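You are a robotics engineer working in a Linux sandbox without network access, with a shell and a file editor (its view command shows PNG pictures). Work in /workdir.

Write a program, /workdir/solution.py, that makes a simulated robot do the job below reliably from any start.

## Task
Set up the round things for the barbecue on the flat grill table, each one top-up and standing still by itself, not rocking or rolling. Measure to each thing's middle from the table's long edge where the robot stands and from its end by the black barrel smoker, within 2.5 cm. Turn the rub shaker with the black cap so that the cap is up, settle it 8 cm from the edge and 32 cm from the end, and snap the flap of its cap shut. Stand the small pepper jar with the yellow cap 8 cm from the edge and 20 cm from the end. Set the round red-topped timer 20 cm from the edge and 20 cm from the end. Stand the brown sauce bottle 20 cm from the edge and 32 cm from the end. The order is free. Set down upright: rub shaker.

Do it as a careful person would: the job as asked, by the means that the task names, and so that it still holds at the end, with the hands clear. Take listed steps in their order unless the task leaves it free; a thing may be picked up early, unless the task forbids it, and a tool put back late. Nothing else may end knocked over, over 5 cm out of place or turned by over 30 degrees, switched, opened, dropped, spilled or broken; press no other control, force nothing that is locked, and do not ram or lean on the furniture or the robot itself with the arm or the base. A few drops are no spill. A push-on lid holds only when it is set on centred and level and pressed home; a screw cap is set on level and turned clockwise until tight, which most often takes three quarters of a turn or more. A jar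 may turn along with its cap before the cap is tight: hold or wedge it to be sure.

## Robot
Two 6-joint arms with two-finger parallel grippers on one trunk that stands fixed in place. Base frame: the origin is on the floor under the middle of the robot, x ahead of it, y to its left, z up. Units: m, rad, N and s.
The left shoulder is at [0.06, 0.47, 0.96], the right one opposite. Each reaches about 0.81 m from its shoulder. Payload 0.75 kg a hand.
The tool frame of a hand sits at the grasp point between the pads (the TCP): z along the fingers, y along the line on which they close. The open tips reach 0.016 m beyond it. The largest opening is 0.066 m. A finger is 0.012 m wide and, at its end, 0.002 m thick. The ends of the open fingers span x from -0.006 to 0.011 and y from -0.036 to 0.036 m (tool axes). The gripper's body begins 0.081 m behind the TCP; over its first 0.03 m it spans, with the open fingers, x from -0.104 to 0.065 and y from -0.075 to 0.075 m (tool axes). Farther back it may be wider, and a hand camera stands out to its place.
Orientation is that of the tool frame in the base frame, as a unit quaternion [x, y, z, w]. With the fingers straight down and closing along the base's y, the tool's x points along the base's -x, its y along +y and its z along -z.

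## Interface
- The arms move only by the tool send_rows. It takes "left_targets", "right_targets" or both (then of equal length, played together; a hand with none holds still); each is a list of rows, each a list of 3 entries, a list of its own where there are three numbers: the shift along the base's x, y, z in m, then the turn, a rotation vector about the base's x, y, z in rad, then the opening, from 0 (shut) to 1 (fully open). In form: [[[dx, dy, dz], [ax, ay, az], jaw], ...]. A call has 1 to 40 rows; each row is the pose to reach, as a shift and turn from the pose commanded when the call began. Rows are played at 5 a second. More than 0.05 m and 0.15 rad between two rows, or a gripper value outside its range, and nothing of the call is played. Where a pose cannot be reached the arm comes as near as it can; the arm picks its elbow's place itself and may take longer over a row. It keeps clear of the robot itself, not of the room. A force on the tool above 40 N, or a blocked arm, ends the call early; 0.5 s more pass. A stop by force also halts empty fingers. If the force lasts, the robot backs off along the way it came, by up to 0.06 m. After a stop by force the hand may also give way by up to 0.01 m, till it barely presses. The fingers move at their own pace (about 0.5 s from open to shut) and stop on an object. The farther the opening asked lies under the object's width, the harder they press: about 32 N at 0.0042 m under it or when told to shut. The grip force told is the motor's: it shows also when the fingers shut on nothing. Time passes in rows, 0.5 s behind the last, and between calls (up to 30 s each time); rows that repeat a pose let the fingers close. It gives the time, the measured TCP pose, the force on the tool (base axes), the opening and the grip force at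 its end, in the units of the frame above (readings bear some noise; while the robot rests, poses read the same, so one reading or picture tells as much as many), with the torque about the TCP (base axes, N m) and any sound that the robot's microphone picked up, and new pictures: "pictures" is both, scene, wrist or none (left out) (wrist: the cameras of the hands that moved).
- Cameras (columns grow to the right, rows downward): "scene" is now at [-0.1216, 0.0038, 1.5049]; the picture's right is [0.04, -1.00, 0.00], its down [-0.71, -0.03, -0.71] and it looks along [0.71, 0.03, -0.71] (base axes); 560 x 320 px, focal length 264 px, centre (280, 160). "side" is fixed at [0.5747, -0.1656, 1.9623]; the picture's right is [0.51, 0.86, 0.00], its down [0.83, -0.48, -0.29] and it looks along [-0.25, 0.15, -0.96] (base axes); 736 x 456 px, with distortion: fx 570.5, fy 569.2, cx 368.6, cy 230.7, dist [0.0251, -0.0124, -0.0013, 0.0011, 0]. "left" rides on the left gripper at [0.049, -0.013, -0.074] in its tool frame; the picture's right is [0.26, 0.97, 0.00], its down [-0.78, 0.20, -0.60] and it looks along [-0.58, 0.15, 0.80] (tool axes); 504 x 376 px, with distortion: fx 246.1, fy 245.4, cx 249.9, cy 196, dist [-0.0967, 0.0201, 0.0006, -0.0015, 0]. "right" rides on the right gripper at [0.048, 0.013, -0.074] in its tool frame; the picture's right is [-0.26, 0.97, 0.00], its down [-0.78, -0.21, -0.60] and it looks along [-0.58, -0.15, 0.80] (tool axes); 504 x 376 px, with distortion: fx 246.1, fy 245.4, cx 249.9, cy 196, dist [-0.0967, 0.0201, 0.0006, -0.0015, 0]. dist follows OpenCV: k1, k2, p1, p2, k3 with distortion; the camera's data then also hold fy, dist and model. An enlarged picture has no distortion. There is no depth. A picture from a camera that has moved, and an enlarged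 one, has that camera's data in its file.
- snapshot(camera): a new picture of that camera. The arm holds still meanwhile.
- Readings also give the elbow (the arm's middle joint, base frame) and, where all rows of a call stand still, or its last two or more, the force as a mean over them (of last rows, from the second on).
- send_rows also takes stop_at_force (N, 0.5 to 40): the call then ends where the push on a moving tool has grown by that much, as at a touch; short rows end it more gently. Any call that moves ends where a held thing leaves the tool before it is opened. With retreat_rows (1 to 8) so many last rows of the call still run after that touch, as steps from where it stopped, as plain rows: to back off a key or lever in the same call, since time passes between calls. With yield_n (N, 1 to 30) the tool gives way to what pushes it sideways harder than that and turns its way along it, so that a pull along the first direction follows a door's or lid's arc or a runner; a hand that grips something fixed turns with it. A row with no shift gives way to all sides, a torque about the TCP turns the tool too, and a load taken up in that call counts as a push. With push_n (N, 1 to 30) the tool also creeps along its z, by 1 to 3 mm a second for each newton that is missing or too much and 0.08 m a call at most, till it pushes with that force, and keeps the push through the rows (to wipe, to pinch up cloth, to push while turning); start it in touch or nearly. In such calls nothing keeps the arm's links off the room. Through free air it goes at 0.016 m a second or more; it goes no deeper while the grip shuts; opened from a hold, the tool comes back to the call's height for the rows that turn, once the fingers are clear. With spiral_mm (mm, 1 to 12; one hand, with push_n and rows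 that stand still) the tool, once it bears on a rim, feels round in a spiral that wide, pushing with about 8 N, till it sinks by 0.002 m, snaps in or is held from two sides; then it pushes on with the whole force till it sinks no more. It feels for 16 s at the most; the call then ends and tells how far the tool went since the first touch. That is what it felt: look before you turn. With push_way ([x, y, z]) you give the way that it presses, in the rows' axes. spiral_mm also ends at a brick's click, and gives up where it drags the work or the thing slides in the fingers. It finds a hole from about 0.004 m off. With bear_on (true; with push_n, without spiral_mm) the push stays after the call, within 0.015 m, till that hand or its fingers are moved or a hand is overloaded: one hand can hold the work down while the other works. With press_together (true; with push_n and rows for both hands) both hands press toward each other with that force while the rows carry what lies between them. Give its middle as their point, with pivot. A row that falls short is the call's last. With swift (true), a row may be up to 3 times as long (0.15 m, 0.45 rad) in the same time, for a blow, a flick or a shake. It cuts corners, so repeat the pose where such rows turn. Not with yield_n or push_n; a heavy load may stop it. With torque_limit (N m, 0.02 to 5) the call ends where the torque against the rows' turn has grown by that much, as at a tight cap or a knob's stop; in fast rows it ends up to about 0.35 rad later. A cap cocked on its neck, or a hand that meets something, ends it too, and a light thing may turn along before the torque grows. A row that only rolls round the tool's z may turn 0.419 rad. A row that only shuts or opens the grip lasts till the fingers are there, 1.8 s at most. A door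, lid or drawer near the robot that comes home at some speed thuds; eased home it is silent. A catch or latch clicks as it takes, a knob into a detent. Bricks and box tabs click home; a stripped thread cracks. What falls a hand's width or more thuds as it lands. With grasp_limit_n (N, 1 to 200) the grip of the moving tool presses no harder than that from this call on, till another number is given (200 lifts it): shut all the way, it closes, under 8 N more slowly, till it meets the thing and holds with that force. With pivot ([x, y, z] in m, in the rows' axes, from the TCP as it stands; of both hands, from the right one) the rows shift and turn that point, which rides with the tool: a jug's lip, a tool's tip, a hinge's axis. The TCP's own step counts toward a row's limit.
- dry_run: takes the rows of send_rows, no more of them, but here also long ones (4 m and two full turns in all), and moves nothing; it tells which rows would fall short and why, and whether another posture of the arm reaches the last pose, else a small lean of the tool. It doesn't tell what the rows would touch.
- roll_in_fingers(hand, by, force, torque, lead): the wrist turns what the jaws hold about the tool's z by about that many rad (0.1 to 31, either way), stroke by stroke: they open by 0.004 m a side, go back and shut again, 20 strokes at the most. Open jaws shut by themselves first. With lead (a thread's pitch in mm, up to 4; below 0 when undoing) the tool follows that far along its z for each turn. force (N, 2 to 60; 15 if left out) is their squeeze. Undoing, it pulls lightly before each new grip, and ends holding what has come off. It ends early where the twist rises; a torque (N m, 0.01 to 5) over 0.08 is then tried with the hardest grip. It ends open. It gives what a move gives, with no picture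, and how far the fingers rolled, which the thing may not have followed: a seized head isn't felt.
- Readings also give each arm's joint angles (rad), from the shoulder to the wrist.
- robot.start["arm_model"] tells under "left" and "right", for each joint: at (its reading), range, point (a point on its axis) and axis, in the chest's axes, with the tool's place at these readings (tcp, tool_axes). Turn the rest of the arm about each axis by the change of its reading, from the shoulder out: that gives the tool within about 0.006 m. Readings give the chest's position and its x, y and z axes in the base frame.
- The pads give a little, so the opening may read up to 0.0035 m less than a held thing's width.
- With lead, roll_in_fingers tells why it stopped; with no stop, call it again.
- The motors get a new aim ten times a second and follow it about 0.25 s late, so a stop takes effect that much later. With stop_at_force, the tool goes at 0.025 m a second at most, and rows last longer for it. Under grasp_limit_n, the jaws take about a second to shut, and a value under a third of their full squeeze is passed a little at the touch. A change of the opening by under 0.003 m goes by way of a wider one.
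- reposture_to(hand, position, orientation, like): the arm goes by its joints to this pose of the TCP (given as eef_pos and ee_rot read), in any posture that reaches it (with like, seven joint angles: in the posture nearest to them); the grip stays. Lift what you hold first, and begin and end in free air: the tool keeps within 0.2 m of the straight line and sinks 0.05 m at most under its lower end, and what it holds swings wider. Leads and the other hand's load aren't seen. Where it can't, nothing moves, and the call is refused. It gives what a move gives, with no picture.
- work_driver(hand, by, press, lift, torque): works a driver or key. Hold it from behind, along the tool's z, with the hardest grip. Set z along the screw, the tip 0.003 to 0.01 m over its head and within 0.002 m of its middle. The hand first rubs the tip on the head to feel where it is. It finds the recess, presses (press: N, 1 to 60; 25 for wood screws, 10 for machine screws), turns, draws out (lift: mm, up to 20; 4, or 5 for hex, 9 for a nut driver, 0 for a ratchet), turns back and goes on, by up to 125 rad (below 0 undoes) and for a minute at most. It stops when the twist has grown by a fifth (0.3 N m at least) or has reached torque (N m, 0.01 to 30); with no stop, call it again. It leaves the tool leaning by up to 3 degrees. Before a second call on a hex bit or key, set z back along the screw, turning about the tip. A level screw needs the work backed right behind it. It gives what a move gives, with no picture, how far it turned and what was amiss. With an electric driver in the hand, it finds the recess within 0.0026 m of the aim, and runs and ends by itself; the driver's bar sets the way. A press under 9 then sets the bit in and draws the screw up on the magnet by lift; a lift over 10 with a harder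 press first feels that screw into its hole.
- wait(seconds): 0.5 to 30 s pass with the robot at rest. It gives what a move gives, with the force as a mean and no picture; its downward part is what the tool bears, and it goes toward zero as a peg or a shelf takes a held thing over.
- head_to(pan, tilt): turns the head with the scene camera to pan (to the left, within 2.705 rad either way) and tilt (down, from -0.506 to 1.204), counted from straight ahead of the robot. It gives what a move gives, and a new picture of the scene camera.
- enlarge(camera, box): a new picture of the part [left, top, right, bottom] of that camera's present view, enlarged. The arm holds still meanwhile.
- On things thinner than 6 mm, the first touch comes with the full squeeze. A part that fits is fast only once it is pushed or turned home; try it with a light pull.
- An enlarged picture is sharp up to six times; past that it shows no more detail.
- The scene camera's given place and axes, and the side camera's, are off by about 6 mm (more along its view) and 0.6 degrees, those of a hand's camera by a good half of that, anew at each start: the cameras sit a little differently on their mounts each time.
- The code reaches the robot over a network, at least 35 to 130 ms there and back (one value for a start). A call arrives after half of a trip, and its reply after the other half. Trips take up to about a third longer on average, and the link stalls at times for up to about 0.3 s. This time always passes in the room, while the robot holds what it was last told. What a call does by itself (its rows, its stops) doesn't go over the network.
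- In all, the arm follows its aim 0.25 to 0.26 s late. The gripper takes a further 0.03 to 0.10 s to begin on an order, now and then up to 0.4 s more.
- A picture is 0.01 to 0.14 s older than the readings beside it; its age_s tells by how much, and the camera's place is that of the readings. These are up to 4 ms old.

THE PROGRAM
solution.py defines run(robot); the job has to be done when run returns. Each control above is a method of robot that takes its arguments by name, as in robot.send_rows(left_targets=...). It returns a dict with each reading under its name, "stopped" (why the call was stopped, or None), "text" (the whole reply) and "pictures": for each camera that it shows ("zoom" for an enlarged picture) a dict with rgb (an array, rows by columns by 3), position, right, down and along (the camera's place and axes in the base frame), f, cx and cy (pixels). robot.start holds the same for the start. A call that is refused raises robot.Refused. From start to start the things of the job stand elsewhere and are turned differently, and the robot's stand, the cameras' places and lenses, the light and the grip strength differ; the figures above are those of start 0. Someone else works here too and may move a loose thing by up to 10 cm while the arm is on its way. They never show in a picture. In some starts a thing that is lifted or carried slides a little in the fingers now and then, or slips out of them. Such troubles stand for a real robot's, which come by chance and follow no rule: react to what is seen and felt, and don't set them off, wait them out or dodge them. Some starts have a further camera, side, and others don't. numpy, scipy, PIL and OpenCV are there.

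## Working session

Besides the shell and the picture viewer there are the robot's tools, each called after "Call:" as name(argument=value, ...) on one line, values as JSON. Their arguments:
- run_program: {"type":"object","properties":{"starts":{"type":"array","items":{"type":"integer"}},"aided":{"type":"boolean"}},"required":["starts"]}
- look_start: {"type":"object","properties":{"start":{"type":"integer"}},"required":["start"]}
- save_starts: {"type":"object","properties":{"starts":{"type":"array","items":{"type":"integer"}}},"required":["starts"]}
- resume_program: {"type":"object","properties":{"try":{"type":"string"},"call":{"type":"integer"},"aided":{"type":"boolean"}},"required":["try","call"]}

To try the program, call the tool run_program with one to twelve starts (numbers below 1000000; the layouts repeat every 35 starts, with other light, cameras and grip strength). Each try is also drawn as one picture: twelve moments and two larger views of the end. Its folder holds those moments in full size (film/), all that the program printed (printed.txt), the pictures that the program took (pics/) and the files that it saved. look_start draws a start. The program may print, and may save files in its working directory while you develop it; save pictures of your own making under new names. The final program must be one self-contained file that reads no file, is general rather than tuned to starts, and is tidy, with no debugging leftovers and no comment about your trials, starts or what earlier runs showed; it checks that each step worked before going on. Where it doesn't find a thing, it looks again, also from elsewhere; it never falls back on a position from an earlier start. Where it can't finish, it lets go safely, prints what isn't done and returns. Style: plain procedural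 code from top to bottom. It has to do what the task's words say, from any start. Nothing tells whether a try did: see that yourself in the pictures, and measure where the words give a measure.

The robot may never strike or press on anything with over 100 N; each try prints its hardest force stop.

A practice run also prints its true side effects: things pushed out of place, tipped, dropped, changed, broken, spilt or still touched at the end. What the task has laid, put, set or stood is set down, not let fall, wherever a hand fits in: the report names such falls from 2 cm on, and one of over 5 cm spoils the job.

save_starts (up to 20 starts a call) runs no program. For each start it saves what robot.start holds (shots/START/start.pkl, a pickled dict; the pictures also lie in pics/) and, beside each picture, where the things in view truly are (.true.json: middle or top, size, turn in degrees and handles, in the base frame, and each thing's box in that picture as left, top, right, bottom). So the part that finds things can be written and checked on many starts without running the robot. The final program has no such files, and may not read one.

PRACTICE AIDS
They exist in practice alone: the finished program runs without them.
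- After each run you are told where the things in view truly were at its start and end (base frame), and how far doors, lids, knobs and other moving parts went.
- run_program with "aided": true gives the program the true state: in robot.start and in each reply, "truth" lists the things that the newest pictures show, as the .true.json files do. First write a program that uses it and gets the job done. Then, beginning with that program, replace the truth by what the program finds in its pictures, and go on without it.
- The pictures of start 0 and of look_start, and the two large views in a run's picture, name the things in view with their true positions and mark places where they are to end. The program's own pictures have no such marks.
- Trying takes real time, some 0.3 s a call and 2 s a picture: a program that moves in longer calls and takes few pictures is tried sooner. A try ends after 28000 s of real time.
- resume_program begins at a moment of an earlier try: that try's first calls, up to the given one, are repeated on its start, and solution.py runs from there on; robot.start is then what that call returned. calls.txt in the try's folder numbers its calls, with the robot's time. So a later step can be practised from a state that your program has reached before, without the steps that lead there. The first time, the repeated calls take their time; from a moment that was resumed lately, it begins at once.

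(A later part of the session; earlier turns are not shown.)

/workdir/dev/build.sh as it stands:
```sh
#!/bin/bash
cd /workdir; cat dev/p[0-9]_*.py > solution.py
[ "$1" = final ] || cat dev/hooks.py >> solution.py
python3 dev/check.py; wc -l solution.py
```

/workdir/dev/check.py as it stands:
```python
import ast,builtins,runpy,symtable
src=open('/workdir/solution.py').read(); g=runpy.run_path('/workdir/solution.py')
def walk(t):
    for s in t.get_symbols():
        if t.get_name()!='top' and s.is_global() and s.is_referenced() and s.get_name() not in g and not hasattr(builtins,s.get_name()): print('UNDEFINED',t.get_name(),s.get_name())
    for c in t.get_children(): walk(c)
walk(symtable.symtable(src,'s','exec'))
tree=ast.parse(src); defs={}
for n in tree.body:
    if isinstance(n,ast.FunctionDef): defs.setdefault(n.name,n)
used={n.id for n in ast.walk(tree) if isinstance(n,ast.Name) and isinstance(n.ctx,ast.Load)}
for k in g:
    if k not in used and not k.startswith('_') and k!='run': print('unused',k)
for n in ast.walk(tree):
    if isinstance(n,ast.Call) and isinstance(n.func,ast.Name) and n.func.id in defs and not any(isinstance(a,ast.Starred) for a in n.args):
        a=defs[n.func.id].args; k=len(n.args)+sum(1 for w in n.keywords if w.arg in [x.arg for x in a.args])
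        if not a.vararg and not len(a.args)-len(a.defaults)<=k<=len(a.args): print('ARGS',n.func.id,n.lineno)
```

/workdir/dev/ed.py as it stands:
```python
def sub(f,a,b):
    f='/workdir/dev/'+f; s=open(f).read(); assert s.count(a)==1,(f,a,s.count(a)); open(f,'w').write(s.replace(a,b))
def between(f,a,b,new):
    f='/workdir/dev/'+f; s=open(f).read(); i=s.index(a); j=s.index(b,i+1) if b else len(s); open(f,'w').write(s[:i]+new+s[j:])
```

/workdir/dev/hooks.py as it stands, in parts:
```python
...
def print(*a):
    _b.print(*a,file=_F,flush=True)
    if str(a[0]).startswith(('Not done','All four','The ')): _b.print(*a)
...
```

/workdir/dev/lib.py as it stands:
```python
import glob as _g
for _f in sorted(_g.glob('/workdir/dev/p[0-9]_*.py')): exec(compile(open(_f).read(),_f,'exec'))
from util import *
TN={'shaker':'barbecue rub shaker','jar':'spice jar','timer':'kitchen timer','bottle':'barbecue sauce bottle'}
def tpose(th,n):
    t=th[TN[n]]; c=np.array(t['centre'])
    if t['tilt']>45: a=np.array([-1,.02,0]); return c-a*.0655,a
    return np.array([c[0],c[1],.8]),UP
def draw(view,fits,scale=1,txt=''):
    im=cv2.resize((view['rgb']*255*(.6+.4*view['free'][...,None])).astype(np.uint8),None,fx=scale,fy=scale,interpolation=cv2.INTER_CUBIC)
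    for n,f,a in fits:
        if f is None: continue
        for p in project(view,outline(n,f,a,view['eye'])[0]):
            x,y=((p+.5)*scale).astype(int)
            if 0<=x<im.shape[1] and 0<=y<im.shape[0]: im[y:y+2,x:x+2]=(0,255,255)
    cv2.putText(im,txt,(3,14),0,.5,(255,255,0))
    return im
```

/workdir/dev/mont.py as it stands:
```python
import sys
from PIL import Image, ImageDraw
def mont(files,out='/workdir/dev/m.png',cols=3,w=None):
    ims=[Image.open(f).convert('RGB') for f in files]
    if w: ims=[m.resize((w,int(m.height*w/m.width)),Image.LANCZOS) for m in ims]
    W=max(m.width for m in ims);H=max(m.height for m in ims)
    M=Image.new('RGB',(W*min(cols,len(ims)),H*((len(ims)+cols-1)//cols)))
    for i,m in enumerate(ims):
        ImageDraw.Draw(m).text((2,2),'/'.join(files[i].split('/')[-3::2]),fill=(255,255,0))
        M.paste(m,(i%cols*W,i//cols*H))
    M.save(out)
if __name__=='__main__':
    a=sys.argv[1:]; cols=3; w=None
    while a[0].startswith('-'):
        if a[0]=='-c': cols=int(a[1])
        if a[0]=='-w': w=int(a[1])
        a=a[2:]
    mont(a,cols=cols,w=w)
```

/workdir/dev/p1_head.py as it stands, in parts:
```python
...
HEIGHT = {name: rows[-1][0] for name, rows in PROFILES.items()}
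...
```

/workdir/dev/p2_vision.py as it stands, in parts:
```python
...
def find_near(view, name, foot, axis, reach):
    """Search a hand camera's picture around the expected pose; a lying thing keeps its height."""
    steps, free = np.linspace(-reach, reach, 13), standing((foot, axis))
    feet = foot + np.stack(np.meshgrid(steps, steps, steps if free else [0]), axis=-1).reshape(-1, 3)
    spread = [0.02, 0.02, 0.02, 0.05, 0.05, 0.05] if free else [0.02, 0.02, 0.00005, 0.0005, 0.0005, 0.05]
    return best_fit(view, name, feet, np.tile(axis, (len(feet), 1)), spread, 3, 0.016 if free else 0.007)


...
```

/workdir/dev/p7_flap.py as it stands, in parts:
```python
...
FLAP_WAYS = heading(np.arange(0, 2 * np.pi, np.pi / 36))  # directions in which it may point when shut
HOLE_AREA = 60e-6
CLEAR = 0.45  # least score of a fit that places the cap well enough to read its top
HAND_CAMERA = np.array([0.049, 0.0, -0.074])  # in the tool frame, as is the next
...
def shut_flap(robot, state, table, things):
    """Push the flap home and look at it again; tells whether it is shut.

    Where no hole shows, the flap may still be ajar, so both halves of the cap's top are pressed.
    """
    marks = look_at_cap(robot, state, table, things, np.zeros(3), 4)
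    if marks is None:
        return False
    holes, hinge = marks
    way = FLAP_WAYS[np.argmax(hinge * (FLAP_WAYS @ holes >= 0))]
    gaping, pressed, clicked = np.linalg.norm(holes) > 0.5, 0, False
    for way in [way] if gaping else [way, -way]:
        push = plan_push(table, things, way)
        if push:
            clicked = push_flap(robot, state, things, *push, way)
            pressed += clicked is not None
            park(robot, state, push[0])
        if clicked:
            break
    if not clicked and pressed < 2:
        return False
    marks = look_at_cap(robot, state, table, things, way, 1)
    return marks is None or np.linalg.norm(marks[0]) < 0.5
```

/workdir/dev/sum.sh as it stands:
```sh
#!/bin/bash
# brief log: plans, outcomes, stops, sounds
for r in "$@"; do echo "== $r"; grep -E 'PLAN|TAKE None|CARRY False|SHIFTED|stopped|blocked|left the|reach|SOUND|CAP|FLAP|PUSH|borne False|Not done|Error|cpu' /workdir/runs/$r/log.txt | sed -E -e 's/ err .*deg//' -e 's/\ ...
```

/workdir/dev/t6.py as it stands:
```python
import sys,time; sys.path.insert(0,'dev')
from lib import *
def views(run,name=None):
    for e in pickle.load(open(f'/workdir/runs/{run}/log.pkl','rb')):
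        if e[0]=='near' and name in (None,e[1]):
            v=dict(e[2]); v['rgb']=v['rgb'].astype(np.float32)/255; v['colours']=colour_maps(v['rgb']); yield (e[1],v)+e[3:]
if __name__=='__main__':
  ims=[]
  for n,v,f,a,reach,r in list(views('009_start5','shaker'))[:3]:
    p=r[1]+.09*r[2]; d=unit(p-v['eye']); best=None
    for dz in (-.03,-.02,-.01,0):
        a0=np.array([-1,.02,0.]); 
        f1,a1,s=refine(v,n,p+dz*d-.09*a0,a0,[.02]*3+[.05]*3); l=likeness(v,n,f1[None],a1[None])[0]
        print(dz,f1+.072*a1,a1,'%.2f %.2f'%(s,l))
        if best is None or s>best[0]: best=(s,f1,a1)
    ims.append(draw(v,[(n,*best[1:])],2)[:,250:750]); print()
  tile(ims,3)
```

```bash
cd /workdir; cat runs/014_start8/log.txt | sed -E -e 's/ +/ /g' | cut -c1-150
```

```text
TABLE {'corner': array([ 0.2604, -0.2765, 0.8 ]), 'inward': array([1. , 0.004, 0. ]), 'lengthwise': array([-0.004, 1. , 0. ]), 'failed': []}
3 find bottle 0.54 bottle~ 0.31 jar 0.59 timer 0.65 shaker 0.54 shaker~ 0.36
3 SURVEY {'bottle': ([4.9, 1.8], np.True_), 'jar': ([-0.3, -2.9], np.True_), 'timer': ([-4.0, 4.0], np.True_), 'shaker': ([8.6, -5.6], np.True_)}
4 mv l [0.3589 0.0781 0.9787] err [ 1.4 1.3 -6.2] lat -4.1 1.7deg F [2.7, -2.7, 6.9] w 0.0656 
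5 near shaker 0.59 vs expected [ -7.7 -10.2 -1. ] axis [-0.034 -0.001 0.999]
 CAP az -109 el 40 holes 3.23 dir 70 hinge 165 0.20
6 mv l [0.3029 0.4718 1.1639] err [2.6 1.8 5.9] lat 1.8 2.2deg F [-0.7, -0.8, 4.1] w 0.0656 
7 mv l [0.3049 0.0586 0.986 ] err [-3.9 -2.1 -9.2] lat -3.7 0.7deg F [1.8, -3.3, 7.1] w 0.0656 
8 mv l [0.3099 0.0619 0.9931] err [ 1.1 1.2 -2.1] lat 1.6 0.8deg F [-1.3, 1.0, -10.1] w 0.0656 
9 near shaker 0.27 vs expected [-29.3 11. 28.1] axis [-0.009 -0.008 1. ]
PUSH None
10 mv l [0.3031 0.4685 1.1671] err [ 2.8 -1.5 9.1] lat -1.5 1.3deg F [0.3, -0.6, 5.7] w 0.0656 
FLAP False
11 find bottle 0.54 bottle~ 0.31 jar 0.58 timer 0.65 shaker 0.54 shaker~ 0.37
11 SURVEY {'bottle': ([4.8, 1.8], np.True_), 'jar': ([-0.4, -2.8], np.True_), 'timer': ([-4.2, 4.0], np.True_), 'shaker': ([8.6, -5.7], np.True_)}
12 mv l [0.3527 0.0779 0.9819] err [-4.8 1.2 -3. ] lat -4.1 2.1deg F [2.5, -1.9, 7.6] w 0.0656 
13 near shaker 0.56 vs expected [-7.7 -9.9 -0.5] axis [-0.031 -0. 1. ]
 CAP az -107 el 42 holes 3.32 dir 68 hinge 165 0.20
14 mv l [0.3039 0.4696 1.1632] err [ 3.6 -0.4 5.2] lat -0.4 2.1deg F [1.2, -0.3, 6.6] w 0.0656 
15 mv l [0.305 0.0612 0.9906] err [-3.8 0.6 -4.6] lat -1.4 0.6deg F [1.6, -3.0, 6.3] w 0.0656 
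16 mv l [0.3091 0.0619 0.9932] err [ 0.3 1.3 -2. ] lat 1.3 0.5deg F [-8.8, 15.2, -5.9] w 0.0656 
17 near shaker 0.40 vs expected [ -6.4 -11. 1.1] axis [-0.034 0.005 0.999]
 merged [0.3375 0.0277 0.9364] [-0.4 -1.7 -0. ]
18 mv l [0.2988 0.0498 0.9827] err [ 0.2 -0.3 2.6] lat -0.2 0.6deg F [1.8, -1.4, 6.6] w 0.0656 
19 near shaker 0.44 vs expected [-0.3 -1.2 -0.3] axis [-0.031 0.009 0.999]
 merged [0.3374 0.0274 0.9361] [-0.5 -1.7 -0.2]
20 jaw 0.0 0.0 [0.2975 0.0498 0.981 ] 25.7 
21 mv l [0.3201 0.034 0.9923] err [ 1.1 1.2 -0.6] lat 1.5 0.6deg F [-9.9, 17.8, -6.1] w 0.0 
22 mv l [0.3203 0.0309 0.9787] err [ 1.3 -1.9 1.8] lat -1.0 0.2deg F [2.1, -3.2, 7.6] w 0.0 
23 mv l [0.3209 0.0331 0.9753] err [ 1.9 0.3 -1.6] lat 1.2 0.8deg F [9.5, -16.4, 3.3] w 0.0 
24 mv l [0.3186 0.0326 0.9746] err [-0.4 -0.2 -2.3] lat -0.4 0.3deg F [6.3, -12.0, -1.4] w 0.0 
 TRUTH barbecue rub shaker ((0.34, 0.036, 0.866), 1, None)
 TRUTH shaker flap ((0.344, 0.045, 0.946), None, 47.1)
25 mv l [0.347 0.0283 0.9606] err [0.6 2.8 3. ] lat 2.8 0.1deg F [1.2, -0.9, 5.2] w 0.0 
 TRUTH barbecue rub shaker ((0.339, 0.035, 0.866), 1, None)
26 mv l [0.3453 0.0254 0.958 ] err [-1.7 -2.9 1.4] lat -3.3 0.5deg F [-1.8, 1.3, 2.6] w 0.0 
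 TRUTH barbecue rub shaker ((0.34, 0.037, 0.866), 2, None)
 TRUTH shaker flap ((0.346, 0.047, 0.945), None, 45.9)
27 mv l [0.3479 0.0276 0.9552] err [ 0.9 -0.7 1.2] lat -0.1 0.6deg F [4.7, -13.7, 10.9] w 0.0 
 TRUTH shaker flap ((0.346, 0.048, 0.945), None, 45.7)
28 mv l [0.3473 0.0279 0.9549] err [ 0.3 -0.4 3.7] lat -0.2 0.5deg F [6.1, -10.7, 11.6] w 0.0 
 TRUTH shaker flap ((0.345, 0.049, 0.945), None, 45.6)
 borne True
 TRUTH barbecue rub shaker ((0.339, 0.035, 0.865), 0, None)
30 mv l [0.3486 0.0293 1.0112] err [ 1.8 0.7 -3.8] lat 1.5 1.3deg F [-2.2, 2.7, -9.4] w 0.0 
31 jaw 1.0 0.0659 [0.349 0.0291 1.0127] 0.1 
PUSH False
32 mv l [0.3021 0.47 1.1675] err [1.8 0. 9.5] lat 0.0 1.3deg F [1.6, -0.3, 5.7] w 0.0659 
FLAP False
33 find bottle 0.54 bottle~ 0.31 jar 0.58 timer 0.65 shaker 0.53 shaker~ 0.37
33 SURVEY {'bottle': ([5.0, 1.6], np.True_), 'jar': ([-0.4, -2.9], np.True_), 'timer': ([-4.1, 4.0], np.True_), 'shaker': ([8.7, -5.0], np.True_)}
34 mv l [0.3541 0.0773 0.9794] err [-3.4 -0.1 -5.5] lat -4.0 1.9deg F [1.7, -2.6, 7.2] w 0.0659 
35 near shaker 0.54 vs expected [-7.6 -9.9 -0.5] axis [-0.032 0. 0.999]
 CAP az -108 el 41 holes 3.31 dir 66 hinge 55 0.15
36 mv l [0.3045 0.4706 1.1647] err [4.2 0.6 6.7] lat 0.6 2.3deg F [-0.6, -0.3, 1.9] w 0.0659 
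37 mv r [ 0.3213 -0.0068 0.9793] err [-1. -1.6 -8.7] lat 0.1 0.6deg F [1.7, 3.0, 7.1] w 0.0659 
38 mv r [ 0.3205 -0.0049 0.9849] err [-1.8 0.3 -3.1] lat 1.7 0.7deg F [-2.0, -2.0, -7.7] w 0.0659 
39 near shaker 0.56 vs expected [-5.3 -4.7 0.1] axis [-0.062 -0.119 0.991]
 merged [0.3359 0.0213 0.932 ] [ 5.7 -3.1 -0. ]
40 mv r [ 0.3135 -0.0242 0.9723] err [ 3.1 -1.4 3.9] lat -3.4 0.6deg F [9.7, 15.2, 1.3] w 0.0659 
41 near shaker 0.55 vs expected [ 3.6 1.4 -0.5] axis [-0.066 -0.134 0.989]
 merged [0.3355 0.0216 0.9309] [ 6.4 -3.2 -2.3]
42 jaw 0.0 0.0 [ 0.3131 -0.0244 0.9724] 26.1 
43 mv r [0.3227 0.0038 0.9866] err [-1.1 -0.3 -0.6] lat 0.7 0.3deg F [-7.6, -15.7, -3.0] w 0.0 
44 mv r [0.3224 0.0044 0.9727] err [-1.4 0.3 1.5] lat 1.3 0.6deg F [0.5, 2.6, 5.2] w 0.0 
45 mv r [0.324 0.0028 0.971 ] err [ 0.2 -1.3 -0.2] lat -0.9 0.2deg F [-5.4, -10.5, -1.3] w 0.0 
 TRUTH shaker flap ((0.344, 0.045, 0.942), None, 28.2)
46 mv r [0.3413 0.0288 0.9541] err [1.3 1.5 2.2] lat -0.3 0.8deg F [-4.3, -5.2, 3.9] w 0.0 
 SOUND ['heard: click']
 TRUTH barbecue rub shaker ((0.339, 0.035, 0.866), 1, None)
 TRUTH shaker flap ((0.345, 0.047, 0.936), None, -0.0)
47 mv r [0.3418 0.03 0.9536] err [0.5 1.2 3.5] lat 0.3 0.6deg F [6.4, 8.1, 12.7] w 0.0 
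 TRUTH barbecue rub shaker ((0.339, 0.035, 0.866), 0, None)
48 mv r [0.3409 0.0296 0.9533] err [-0.4 0.8 3.7] lat 0.8 0.5deg F [5.0, 9.3, 14.1] w 0.0 
 borne True
 TRUTH barbecue rub shaker ((0.339, 0.035, 0.865), 0, None)
50 mv r [0.3356 0.0282 0.9857] err [ -4.9 -0.9 -27.3] lat 3.4 3.4deg F [-3.0, -3.3, -8.1] w 0.0 
51 jaw 1.0 0.0659 [0.3358 0.0288 0.9869] 0.1 
PUSH True
52 mv r [ 0.3056 -0.4691 1.172 ] err [ 5.3 0.9 14. ] lat 0.9 0.5deg F [2.0, 1.0, 5.3] w 0.0659 
53 mv l [0.3538 0.0772 0.983 ] err [-3.7 -0.2 -1.9] lat -2.0 3.2deg F [1.8, -2.5, 7.1] w 0.0659 
54 near shaker 0.64 vs expected [-7.2 -9.7 -0.7] axis [-0.03 -0.002 1. ]
 CAP az -109 el 42 holes 0.00 dir 0 hinge 65 0.25
55 mv l [0.3042 0.472 1.1618] err [3.9 2. 3.8] lat 2.0 2.4deg F [1.8, 0.0, 5.3] w 0.0659 
FLAP True
56 find bottle 0.53 bottle~ 0.31 jar 0.59 timer 0.65 shaker 0.50 shaker~ 0.36 shaker 0.50 shaker~ 0.36
56 SURVEY {'bottle': ([4.8, 1.7], np.True_), 'jar': ([-0.3, -2.8], np.True_), 'timer': ([-4.1, 4.0], np.True_), 'shaker': ([8.8, -4.9], np.True_)}
All four things stand on their places, flap shut.
cpu 18
```

```bash
cd /workdir; python3 dev/mont.py -c 2 -w 504 runs/014_start8/dbg_009* runs/014_start8/dbg_017* runs/014_start8/dbg_019* runs/011_start8/dbg_199*
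```

```text
(no output)
```

View /workdir/dev/m.png

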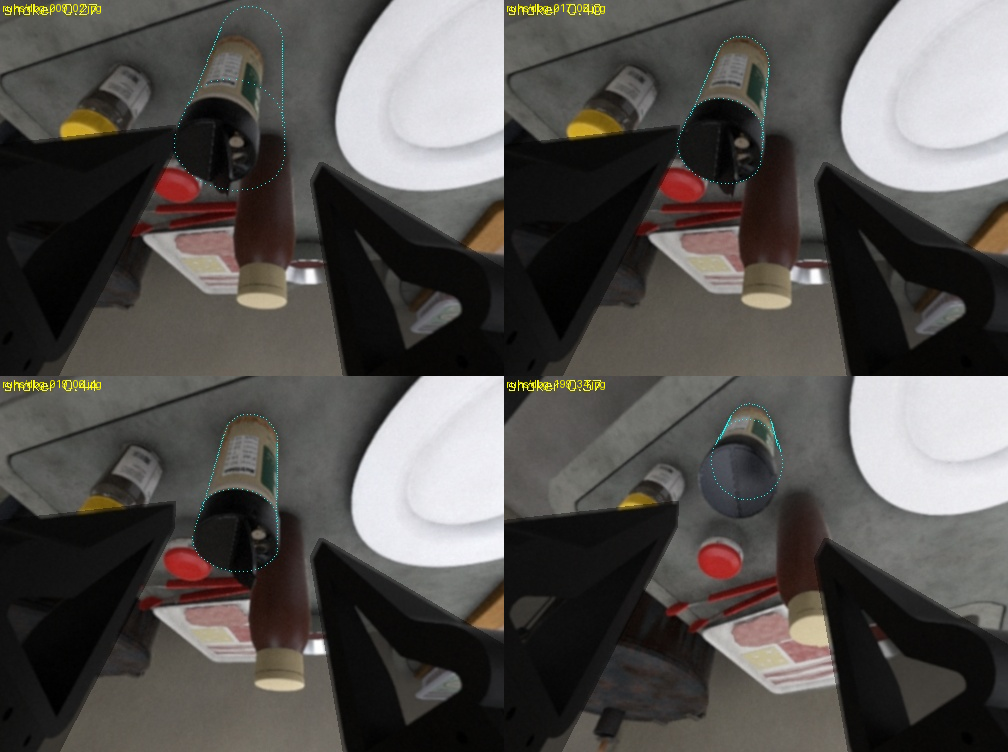

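```bash
cd /workdir/dev; python3 - <<'E'
from ed import *
sub('p2_vision.py','np.meshgrid(steps, steps, steps if free else [0])','np.meshgrid(steps, steps, steps[4:9] if free else [0])')
sub('p2_vision.py','spread, 3, 0.016 if free else 0.007)','spread, 5, 0.01 if free else 0.007)')
sub('p7_flap.py','''    way = FLAP_WAYS[np.argmax(hinge * (FLAP_WAYS @ holes >= 0))]
''','''    way = FLAP_WAYS[np.argmax(hinge + 0.15 * np.linalg.norm(holes) * FLAP_WAYS @ holes)]
''')
sub('p7_flap.py','CLEAR = 0.45','CLEAR = 0.42')
E
cd ..; cat > dev/t15.py <<'E'
from t6 import *
dz=[]
for run in sys.argv[1:]:
  for n,v,f,a,reach,r in list(views(run)):
    if a[2]<.5: continue
    t=time.time(); q=find_near(v,n,f,a,reach); t=time.time()-t
    h=.7*HEIGHT[n]; d=(q[1]+h*q[2]-r[1]-h*r[2])*1e3; z=(q[1]+h*q[2]-f-h*a)[2]*1e3
    if reach>.02 and q[0]>.45: dz.append(z)
    if np.linalg.norm(d)>4 or q[0]<.4: print(run,n,reach,'%.2f > %.2f'%(r[0],q[0]),d.round(),'dz %.0f'%z,'%.1fs'%t)
print(np.sort(np.round(dz)))
E
python3 dev/t15.py 014_start8 013_start8 011_start8 011_start20 010_start5 011_start0
```

```text
014_start8 shaker 0.03 0.27 > 0.40 [ 22. -22. -27.] dz 1 0.2s
014_start8 shaker 0.03 0.40 > 0.40 [-0. -0. -0.] dz 1 0.2s
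013_start8 shaker 0.03 0.24 > 0.30 [ -7. -11.  -6.] dz -5 0.1s
013_start8 shaker 0.03 0.33 > 0.39 [-4. -0. 22.] dz -6 0.2s
011_start8 bottle 0.01 0.37 > 0.37 [ 0. -0.  0.] dz -0 0.2s
011_start8 bottle 0.01 0.37 > 0.37 [-0. -0. -0.] dz -0 0.3s
011_start8 shaker 0.03 0.41 > 0.55 [ -3.  -1. -15.] dz -0 0.2s
011_start8 shaker 0.03 0.40 > 0.51 [24. 12. -9.] dz 0 0.2s
011_start8 shaker 0.03 0.37 > 0.28 [-0.  1. 23.] dz -1 0.2s
011_start8 shaker 0.01 0.38 > 0.38 [ 0. -0. -0.] dz -18 0.1s
011_start8 shaker 0.03 0.38 > 0.30 [-1. -2. 41.] dz -1 0.2s
011_start8 shaker 0.01 0.40 > 0.40 [-0.  1.  1.] dz -3 0.2s
011_start8 shaker 0.03 0.36 > 0.31 [ 0. -4. 21.] dz -1 0.2s
011_start8 shaker 0.01 0.35 > 0.38 [  1.  -1. -12.] dz -13 0.2s
011_start8 shaker 0.03 0.49 > 0.51 [-22. -11.   2.] dz 2 0.2s
011_start20 bottle 0.01 0.35 > 0.35 [-0. -0.  0.] dz -1 0.2s
011_start20 bottle 0.01 0.38 > 0.38 [-0. -0.  0.] dz -0 0.2s
011_start20 bottle 0.01 0.37 > 0.37 [ 0.  0. -0.] dz -1 0.2s
011_start20 shaker 0.03 0.41 > 0.41 [ 4. -2. 19.] dz -5 0.2s
011_start20 shaker 0.01 0.52 > 0.43 [ -2.  -3. -24.] dz -1 0.2s
010_start5 shaker 0.03 0.35 > 0.36 [-0. -0.  1.] dz -3 0.2s
010_start5 shaker 0.03 0.62 > 0.62 [-4.  2.  0.] dz -10 0.2s
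011_start0 jar 0.03 0.36 > 0.44 [ 1. -2. 13.] dz -3 0.2s
011_start0 jar 0.01 0.50 > 0.50 [ 16. -10. -11.] dz 1 0.2s
011_start0 bottle 0.01 0.40 > 0.40 [ 0. -0. -0.] dz -3 0.2s
011_start0 shaker 0.03 0.32 > 0.45 [ -4.  -5. -19.] dz -4 0.2s
011_start0 shaker 0.03 0.37 > 0.31 [ 2.  7. 19.] dz 6 0.2s
011_start0 shaker 0.03 0.38 > 0.32 [-2.  6. 25.] dz 3 0.2s
011_start0 shaker 0.01 0.34 > 0.34 [-0. -0.  0.] dz 17 0.3s
011_start0 shaker 0.03 0.35 > 0.32 [-0.  5. 20.] dz 1 0.2s
011_start0 shaker 0.01 0.35 > 0.35 [-0. -0. -0.] dz 14 0.2s
011_start0 shaker 0.03 0.36 > 0.48 [-10.  -3.  17.] dz -4 0.2s
011_start0 shaker 0.01 0.36 > 0.36 [ 0.  0. -0.] dz 16 0.2s
011_start0 shaker 0.03 0.32 > 0.49 [ -5.  -6. -12.] dz -4 0.2s
011_start0 shaker 0.01 0.44 > 0.38 [-0.  2. -0.] dz -14 0.2s
[-13. -13. -13. -12. -12. -11. -11. -10. -10. -10. -10. -10. -10. -10. -10. -10. -10. -10. -10. -10.  -9.  -9.  -9.  -9.  -8.  -8.  -8.  -8.  -8.  -8.  -7.  -6.  -6.  -6.  -6.  -6.  -6.  -4.  -4.
  -4.  -4.  -4.  -4.  -4.  -4.  -4.  -4.  -4.  -4.  -4.  -4.  -3.  -3.  -3.  -2.  -2.  -2.  -2.  -1.  -1.  -1.  -1.  -1.  -1.   0.  -0.   0.   0.   0.   0.   1.   1.   1.   1.   1.   2.   2.   2.
   2.   4.   4.   4.   4.   4.   4.   4.   4.   4.   4.   4.   4.   4.   5.   6.   6.   7.   7.   7.   8.   9.  11.  13.  13.  13.  13.  14.  14.]
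```

```bash
cd /workdir/dev; python3 - <<'E'
from ed import *
sub('p2_vision.py','''    feet = foot + np.stack(np.meshgrid(steps, steps, steps[4:9] if free else [0]), axis=-1).reshape(-1, 3)
''','''    heights = np.linspace(-0.01, 0.01, 5) if free else [0]
    feet = foot + np.stack(np.meshgrid(steps, steps, heights), axis=-1).reshape(-1, 3)
''')
E
./build.sh
```

```text
1301 solution.py
```

Call:
run_program(starts=[0,2,9,13], aided=true)

```text
start 0: the program ran to its end; ended at 340 s after 175 calls; force stops 0; side effects: none; picture: runs/015_start0/film.png
truly, at the start (base frame, m): barbecue rub shaker middle [0.416, 0.294, 0.834], turned -89.0 degrees; grill table front top [0.38, 0.585, 0.8], turned -90.0 degrees; shaker flap middle [0.334, 0.293, 0.84], turned to 62.0 degrees (shut 0.0, open 130.0); spice jar middle [0.632, 0.103, 0.85], turned -109.0 degrees; kitchen timer middle [0.541, 0.063, 0.817], turned -160.0 degrees; barbecue sauce bottle middle [0.722, 0.189, 0.893], turned -123.0 degrees; black sifter cap middle [0.357, 0.296, 0.834], turned -89.0 degrees; dinner plate middle [0.41, 0.26, 0.812], turned -90.0 degrees
truly, at the end (base frame, m): barbecue rub shaker middle [0.332, 0.037, 0.865], turned 88.0 degrees; grill table front top [0.38, 0.585, 0.8], turned -90.0 degrees; shaker flap middle [0.336, 0.048, 0.936], turned to -0.0 degrees (shut 0.0, open 130.0); spice jar middle [0.33, -0.084, 0.85], turned -109.0 degrees; kitchen timer middle [0.454, -0.086, 0.817], turned -171.0 degrees; barbecue sauce bottle middle [0.452, 0.04, 0.893], turned -120.0 degrees; dinner plate middle [0.41, 0.26, 0.812], turned -90.0 degrees
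truly, parts that move: shaker flap turns from 0 (shut) to 130 (open) degrees: 62 at the start, -0 to 62 on the way, -0 at the end; dial turns from 0 (shut) to 355 (open) degrees: 0 at the start, 0 to 0 on the way, 0 at the end; sauce flip lid turns from 0 (shut) to 150 (open) degrees: -0 at the start, -0 to -0 on the way, -0 at the end
All four things stand on their places, flap shut.

start 2: the program ran to its end; ended at 365 s after 190 calls; force stops 0; side effects: none; picture: runs/015_start2/film.png
truly, at the start (base frame, m): barbecue rub shaker middle [0.366, 0.144, 0.834], turned -89.0 degrees; grill table front top [0.33, 0.435, 0.8], turned -90.0 degrees; shaker flap middle [0.284, 0.143, 0.84], turned to 62.0 degrees (shut 0.0, open 130.0); spice jar middle [0.583, -0.108, 0.85], turned 6.0 degrees; kitchen timer middle [0.495, -0.093, 0.817], turned -131.0 degrees; barbecue sauce bottle middle [0.587, 0.068, 0.893], turned -151.0 degrees; dial middle [0.495, -0.093, 0.848], turned to 0.0 degrees (shut 0.0, open 355.0); lid middle [0.583, -0.108, 0.894], turned 6.0 degrees; sauce flip lid middle [0.587, 0.068, 0.991], turned to -0.0 degrees (shut 0.0, open 150.0)
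truly, at the end (base frame, m): barbecue rub shaker middle [0.285, -0.09, 0.865], turned 37.0 degrees; grill table front top [0.33, 0.435, 0.8], turned -90.0 degrees; shaker flap middle [0.297, -0.086, 0.936], turned to -0.0 degrees (shut 0.0, open 130.0); spice jar middle [0.282, -0.227, 0.85], turned 4.0 degrees; kitchen timer middle [0.41, -0.227, 0.817], turned -121.0 degrees; barbecue sauce bottle middle [0.415, -0.1, 0.893], turned -171.0 degrees; lid middle [0.282, -0.227, 0.894], turned 4.0 degrees; dial middle [0.41, -0.227, 0.848], turned to 0.0 degrees (shut 0.0, open 355.0); sauce flip lid middle [0.415, -0.099, 0.991], turned to -0.0 degrees (shut 0.0, open 150.0); black sifter cap middle [0.285, -0.09, 0.925], turned 37.0 degrees; tongs middle [0.518, -0.286, 0.815], turned -90.0 degrees
truly, parts that move: shaker flap turns from 0 (shut) to 130 (open) degrees: 62 at the start, -0 to 62 on the way, -0 at the end; dial turns from 0 (shut) to 355 (open) degrees: 0 at the start, 0 to 0 on the way, 0 at the end; sauce flip lid turns from 0 (shut) to 150 (open) degrees: -0 at the start, -0 to -0 on the way, -0 at the end
All four things stand on their places, flap shut.

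start 9: the program ran to its end; ended at 349 s after 181 calls; force stops 2, the hardest at 40 N; side effects: none; picture: runs/015_start9/film.png
truly, at the start (base frame, m): barbecue rub shaker middle [0.366, 0.144, 0.834], turned -89.0 degrees; grill table front top [0.33, 0.435, 0.8], turned -90.0 degrees; shaker flap middle [0.284, 0.143, 0.84], turned to 62.0 degrees (shut 0.0, open 130.0); spice jar middle [0.59, -0.13, 0.85], turned -90.0 degrees; kitchen timer middle [0.571, -0.046, 0.817], turned -72.0 degrees; barbecue sauce bottle middle [0.668, 0.075, 0.893], turned -90.0 degrees
truly, at the end (base frame, m): barbecue rub shaker middle [0.279, -0.101, 0.865], turned 27.0 degrees; grill table front top [0.33, 0.435, 0.8], turned -90.0 degrees; shaker flap middle [0.291, -0.099, 0.936], turned to -0.0 degrees (shut 0.0, open 130.0); spice jar middle [0.29, -0.213, 0.85], turned -43.0 degrees; kitchen timer middle [0.402, -0.212, 0.817], turned 58.0 degrees; barbecue sauce bottle middle [0.398, -0.096, 0.893], turned -130.0 degrees; lid middle [0.29, -0.213, 0.894], turned -43.0 degrees; dial middle [0.402, -0.212, 0.848], turned to 0.0 degrees (shut 0.0, open 355.0); sauce flip lid middle [0.398, -0.096, 0.991], turned to -0.0 degrees (shut 0.0, open 150.0); black sifter cap middle [0.279, -0.101, 0.925], turned 27.0 degrees; tongs middle [0.518, -0.286, 0.815], turned -90.0 degrees
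truly, parts that move: shaker flap turns from 0 (shut) to 130 (open) degrees: 62 at the start, -0 to 62 on the way, -0 at the end; dial turns from 0 (shut) to 355 (open) degrees: 0 at the start, 0 to 0 on the way, 0 at the end; sauce flip lid turns from 0 (shut) to 150 (open) degrees: -0 at the start, -0 to -0 on the way, -0 at the end
All four things stand on their places, flap shut.

start 13: the program ran to its end; ended at 383 s after 183 calls; force stops 0; side effects: none; picture: runs/015_start13/film.png
truly, at the start (base frame, m): barbecue rub shaker middle [0.366, 0.144, 0.834], turned -89.0 degrees; grill table front top [0.33, 0.435, 0.8], turned -90.0 degrees; shaker flap middle [0.284, 0.143, 0.84], turned to 62.0 degrees (shut 0.0, open 130.0); spice jar middle [0.586, -0.054, 0.85], turned -139.0 degrees; kitchen timer middle [0.472, -0.091, 0.817], turned 78.0 degrees; barbecue sauce bottle middle [0.654, 0.08, 0.893], turned -138.0 degrees; dial middle [0.472, -0.091, 0.848], turned to 0.0 degrees (shut 0.0, open 355.0); lid middle [0.586, -0.054, 0.894], turned -139.0 degrees
truly, at the end (base frame, m): barbecue rub shaker middle [0.291, -0.117, 0.865], turned 38.0 degrees; grill table front top [0.33, 0.435, 0.8], turned -90.0 degrees; shaker flap middle [0.303, -0.113, 0.936], turned to -0.0 degrees (shut 0.0, open 130.0); spice jar middle [0.271, -0.232, 0.85], turned -160.0 degrees; kitchen timer middle [0.399, -0.235, 0.817], turned 78.0 degrees; barbecue sauce bottle middle [0.396, -0.121, 0.893], turned -176.0 degrees; lid middle [0.271, -0.232, 0.894], turned -160.0 degrees; sauce flip lid middle [0.396, -0.12, 0.991], turned to -0.0 degrees (shut 0.0, open 150.0); dial middle [0.399, -0.235, 0.848], turned to 0.0 degrees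 (shut 0.0, open 355.0); black sifter cap middle [0.291, -0.117, 0.925], turned 38.0 degrees
truly, parts that move: shaker flap turns from 0 (shut) to 130 (open) degrees: 62 at the start, -0 to 62 on the way, -0 at the end; dial turns from 0 (shut) to 355 (open) degrees: 0 at the start, 0 to 0 on the way, 0 at the end; sauce flip lid turns from 0 (shut) to 150 (open) degrees: -0 at the start, -0 to -0 on the way, -0 at the end
All four things stand on their places, flap shut.
```

```bash
cd /workdir; dev/sum.sh 015_start0 015_start2 015_start9 015_start13
```

```text
== 015_start0
PLAN timer/l c1.0 sl0.68 az-20>-30 [ 0.4634 -0.0832 0.8 ]
PLAN jar/l c0.7 sl0.70 az-20>-20 [ 0.3434 -0.0844 0.8 ]
PLAN bottle/l c1.0 sl0.20 az-10>-10 [0.4622 0.0368 0.8 ]
PLAN shaker/l c3.1 sl0.40 az-1>-80 [0.3422 0.0356 0.8 ]
PLAN shaker/l c0.5 sl0.70 az0>0 [0.3422 0.0356 0.8 ]
 CAP az -110 el 46 holes 3.34 dir 67 hinge 165 0.16
 SOUND ['heard: click']
PUSH True
 CAP az -110 el 48 holes 0.00 dir 0 hinge 65 0.24
FLAP True
cpu 45
== 015_start2
PLAN timer/r c1.8 sl0.80 az-30>-20 [ 0.3951 -0.2238 0.8 ]
PLAN jar/r c0.5 sl0.85 az-10>-10 [ 0.2751 -0.2239 0.8 ]
PLAN jar/r c0.4 sl0.85 az-10>-10 [ 0.2751 -0.2239 0.8 ]
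PLAN shaker/l c3.4 sl0.40 az-29>-120 [ 0.275 -0.1039 0.8 ]
PLAN bottle/l c0.7 sl0.65 az-70>-90 [ 0.395 -0.1038 0.8 ]
 CAP az 102 el 41 holes 0.71 dir -28 hinge 15 0.23
 CAP az 10 el 53 holes 0.00 dir 0 hinge 10 0.15
 CAP az -117 el 48 holes 2.33 dir 38 hinge 15 0.18
 SOUND ['heard: click']
PUSH True
 CAP az -116 el 48 holes 0.00 dir 0 hinge 20 0.25
FLAP True
cpu 40
== 015_start9
PLAN jar/r c0.8 sl0.85 az70>120 [ 0.2783 -0.2115 0.8 ]
PLAN timer/r c5.2 sl0.95 az40>170 [ 0.3983 -0.2128 0.8 ]
PLAN shaker/l c3.1 sl0.40 az-28>-130 [ 0.2796 -0.0915 0.8 ]
PLAN bottle/l c0.9 sl0.35 az-50>-90 [ 0.3996 -0.0928 0.8 ]
108 mv l [0.6747 0.0831 0.9677] F [-9.2, 3.5, -1.4] w 0.0558 STOP row 3 40 N 
110 mv l [0.6673 0.0801 0.9605] F [-21.9, 11.2, 0.7] w 0.0558 STOP row 5 40 N 
PLAN shaker/r c0.5 sl0.70 az-20>-20 [ 0.2796 -0.0915 0.8 ]
 CAP az -115 el 40 holes 2.59 dir 29 hinge 5 0.23
 SOUND ['heard: click']
PUSH True
 CAP az -114 el 42 holes 0.00 dir 0 hinge 10 0.25
FLAP True
cpu 42
== 015_start13
PLAN timer/r c0.5 sl0.95 az-20>-20 [ 0.4027 -0.2485 0.8 ]
PLAN jar/r c0.5 sl0.85 az30>10 [ 0.2827 -0.2494 0.8 ]
PLAN shaker/l c3.1 sl0.40 az-28>-120 [ 0.2819 -0.1294 0.8 ]
PLAN bottle/l c1.2 sl0.35 az-50>-90 [ 0.4019 -0.1285 0.8 ]
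 CAP az 100 el 45 holes 0.77 dir -28 hinge 20 0.25
 CAP az 3 el 55 holes 0.00 dir 0 hinge 20 0.16
 CAP az -124 el 45 holes 2.20 dir 36 hinge 155 0.16
PUSH None
FLAP False
 CAP az 101 el 46 holes 0.76 dir -28 hinge 20 0.25
 CAP az 5 el 55 holes 0.00 dir 0 hinge 20 0.14
 CAP az -123 el 46 holes 2.22 dir 37 hinge 155 0.14
 SOUND ['heard: click']
PUSH True
 CAP az -122 el 47 holes 0.00 dir 0 hinge 15 0.25
FLAP True
cpu 45
```

```bash
cd /workdir; for s in 0 2 9 13; do echo == $s; grep -E 'TABLE|SURVEY' runs/015_start$s/log.txt | sed -e 's/np.//g' -e 's/array//g' -e 's/ \+/ /g'| cut -c1-170; done; cat dev/t5.py | head -40; ls runs/006_start9
```

```text
== 0
TABLE {'corner': ([ 0.2654, -0.2852, 0.8 ]), 'inward': ([1. , 0.01, 0. ]), 'lengthwise': ([-0.01, 1. , 0. ]), 'failed': []}
4 SURVEY {'bottle': ([272.0, 150.3], True_), 'jar': ([301.4, 185.7], True_), 'timer': ([91.0, 144.0], True_), 'shaker': ([151.8, 256.1], False_)}
35 SURVEY {'bottle': ([272.1, 150.2], True_), 'jar': ([301.4, 185.6], True_), 'timer': ([4.8, -5.5], True_), 'shaker': ([151.9, 256.2], False_)}
66 SURVEY {'bottle': ([272.1, 150.3], True_), 'jar': ([-1.7, -1.5], True_), 'timer': ([5.0, -5.4], True_), 'shaker': ([152.0, 256.3], False_)}
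95 SURVEY {'bottle': ([0.8, 1.4], True_), 'jar': ([-1.7, -1.5], True_), 'timer': ([5.0, -5.5], True_), 'shaker': ([151.8, 256.1], False_)}
124 SURVEY {'bottle': ([0.3, 1.7], True_), 'jar': ([-1.7, -1.5], True_), 'timer': ([5.0, -5.5], True_), 'shaker': ([14.7, 10.1], True_)}
150 SURVEY {'bottle': ([0.3, 1.5], True_), 'jar': ([-1.7, -1.5], True_), 'timer': ([5.0, -5.5], True_), 'shaker': ([0.6, -2.1], True_)}
175 SURVEY {'bottle': ([0.4, 1.6], True_), 'jar': ([-1.7, -1.5], True_), 'timer': ([5.0, -5.5], True_), 'shaker': ([0.4, -2.1], True_)}
== 2
TABLE {'corner': ([ 0.1953, -0.424 , 0.8 ]), 'inward': ([1. , 0.001, 0. ]), 'lengthwise': ([-0.001, 1. , 0. ]), 'failed': []}
5 SURVEY {'bottle': ([170.5, 166.7], True_), 'jar': ([289.8, 115.4], True_), 'timer': ([87.8, 129.4], True_), 'shaker': ([150.2, 241.2], False_)}
36 SURVEY {'bottle': ([170.5, 166.7], True_), 'jar': ([289.8, 115.4], True_), 'timer': ([5.9, -1.9], True_), 'shaker': ([150.1, 240.9], False_)}
66 SURVEY {'bottle': ([170.4, 166.8], True_), 'jar': ([16.0, -0.5], True_), 'timer': ([5.7, -2.1], True_), 'shaker': ([150.2, 241.1], False_)}
93 SURVEY {'bottle': ([170.5, 166.8], True_), 'jar': ([-0.1, -0.3], True_), 'timer': ([5.9, -2.1], True_), 'shaker': ([149.5, 241.7], False_)}
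123 SURVEY {'bottle': ([170.4, 166.8], True_), 'jar': ([-0.2, -0.4], True_), 'timer': ([5.9, -2.0], True_), 'shaker': ([4.0, 12.6], True_)}
156 SURVEY {'bottle': ([6.8, 4.3], True_), 'jar': ([-0.2, -0.4], True_), 'timer': ([5.9, -1.9], True_), 'shaker': ([4.0, 12.6], True_)}
190 SURVEY {'bottle': ([6.7, 4.4], True_), 'jar': ([-0.2, -0.4], True_), 'timer': ([5.9, -2.0], True_), 'shaker': ([3.7, 12.9], True_)}
== 9
TABLE {'corner': ([ 0.1961, -0.4106, 0.8 ]), 'inward': ([ 0.9999, -0.011 , 0. ]), 'lengthwise': ([ 0.011 , 0.9999, -0. ]), 'failed': []}
5 SURVEY {'bottle': ([262.5, 173.9], True_), 'jar': ([303.5, 91.2], True_), 'timer': ([168.0, 175.5], True_), 'shaker': ([155.2, 244.4], False_)}
37 SURVEY {'bottle': ([262.5, 173.8], True_), 'jar': ([7.5, 11.4], True_), 'timer': ([168.1, 175.6], True_), 'shaker': ([155.3, 244.4], False_)}
66 SURVEY {'bottle': ([262.6, 173.9], True_), 'jar': ([7.6, 11.5], True_), 'timer': ([-1.3, 12.9], True_), 'shaker': ([155.1, 244.4], False_)}
91 SURVEY {'bottle': ([262.6, 173.8], True_), 'jar': ([7.6, 11.5], True_), 'timer': ([-1.3, 12.8], True_), 'shaker': ([-10.9, 13.8], True_)}
123 SURVEY {'bottle': ([-6.4, 5.9], True_), 'jar': ([7.6, 11.5], True_), 'timer': ([-1.3, 12.8], True_), 'shaker': ([-11.0, 13.9], True_)}
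153 SURVEY {'bottle': ([-6.4, 5.8], True_), 'jar': ([7.6, 11.5], True_), 'timer': ([-1.3, 12.8], True_), 'shaker': ([-2.2, 1.8], True_)}
181 SURVEY {'bottle': ([-6.3, 5.9], True_), 'jar': ([7.6, 11.5], True_), 'timer': ([-1.3, 12.8], True_), 'shaker': ([-2.2, 2.1], True_)}
== 13
TABLE {'corner': ([ 0.2041, -0.4499, 0.8 ]), 'inward': ([1. , 0.007, 0. ]), 'lengthwise': ([-0.007, 1. , 0. ]), 'failed': []}
5 SURVEY {'bottle': ([252.9, 193.6], True_), 'jar': ([306.5, 180.3], True_), 'timer': ([72.7, 142.7], True_), 'shaker': ([152.2, 258.3], False_)}
33 SURVEY {'bottle': ([253.1, 193.6], True_), 'jar': ([306.5, 180.3], True_), 'timer': ([0.8, -2.9], True_), 'shaker': ([152.1, 258.3], False_)}
64 SURVEY {'bottle': ([252.9, 193.6], True_), 'jar': ([-9.8, 2.7], True_), 'timer': ([0.7, -2.9], True_), 'shaker': ([152.2, 258.3], False_)}
98 SURVEY {'bottle': ([253.0, 193.6], True_), 'jar': ([-9.8, 2.6], True_), 'timer': ([0.8, -3.0], True_), 'shaker': ([11.3, -1.7], True_)}
127 SURVEY {'jar': ([-9.8, 2.6], True_), 'timer': ([0.8, -3.0], True_), 'shaker': ([11.3, -1.7], True_), 'bottle': ([-3.0, -5.7], True_)}
145 SURVEY {'jar': ([-9.8, 2.6], True_), 'timer': ([0.7, -3.0], True_), 'shaker': ([11.4, -1.7], True_), 'bottle': ([-2.9, -5.7], True_)}
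183 SURVEY {'jar': ([-9.8, 2.6], True_), 'timer': ([0.7, -3.0], True_), 'shaker': ([10.7, -1.5], True_), 'bottle': ([-3.0, -5.7], True_)}
import sys,time; sys.path.insert(0,'dev')
from lib import *
import lib
sc=[]; o=lib.find_on_table
def w(v,n,lo,hi,ly,ot):
    r=o(v,n,lo,hi,ly,ot); sc.append('%s%s %.2f'%(n,'~'*ly,r[0])); return r
lib.find_on_table=w
ims=[]
for f in sorted(glob.glob('runs/*/survey.pkl')):
    s=int(f.split('start')[1].split('/')[0]); T,v,_=pickle.load(open(f,'rb')); v['colours']=colour_maps(v['rgb'])
    th=truth(s); tb=th['grill table front']['top']; c=np.array([tb[0]-.13,tb[1]-.865,.8]); t=time.time(); sc.clear()
    F=find_things(v,TN,*work_area(T),{}); e=(T['corner']-c)
    print(s,'f%.0f'%v['f'],(e[:2]*1e3).round(),'%.3f'%T['inward'][1],*[(n,((p[0]-tpose(th,n)[0]-e)[:2]*1e3).round().tolist()) for n,p in F.items()],'\n   ',*sc,'%.1fs'%(time.time()-t))
    ims.append(draw(v,[(n,*p) for n,p in F.items()],1,str(s)))
tile(ims,3)
film
film.png
pics
printed.txt
solution.py
```

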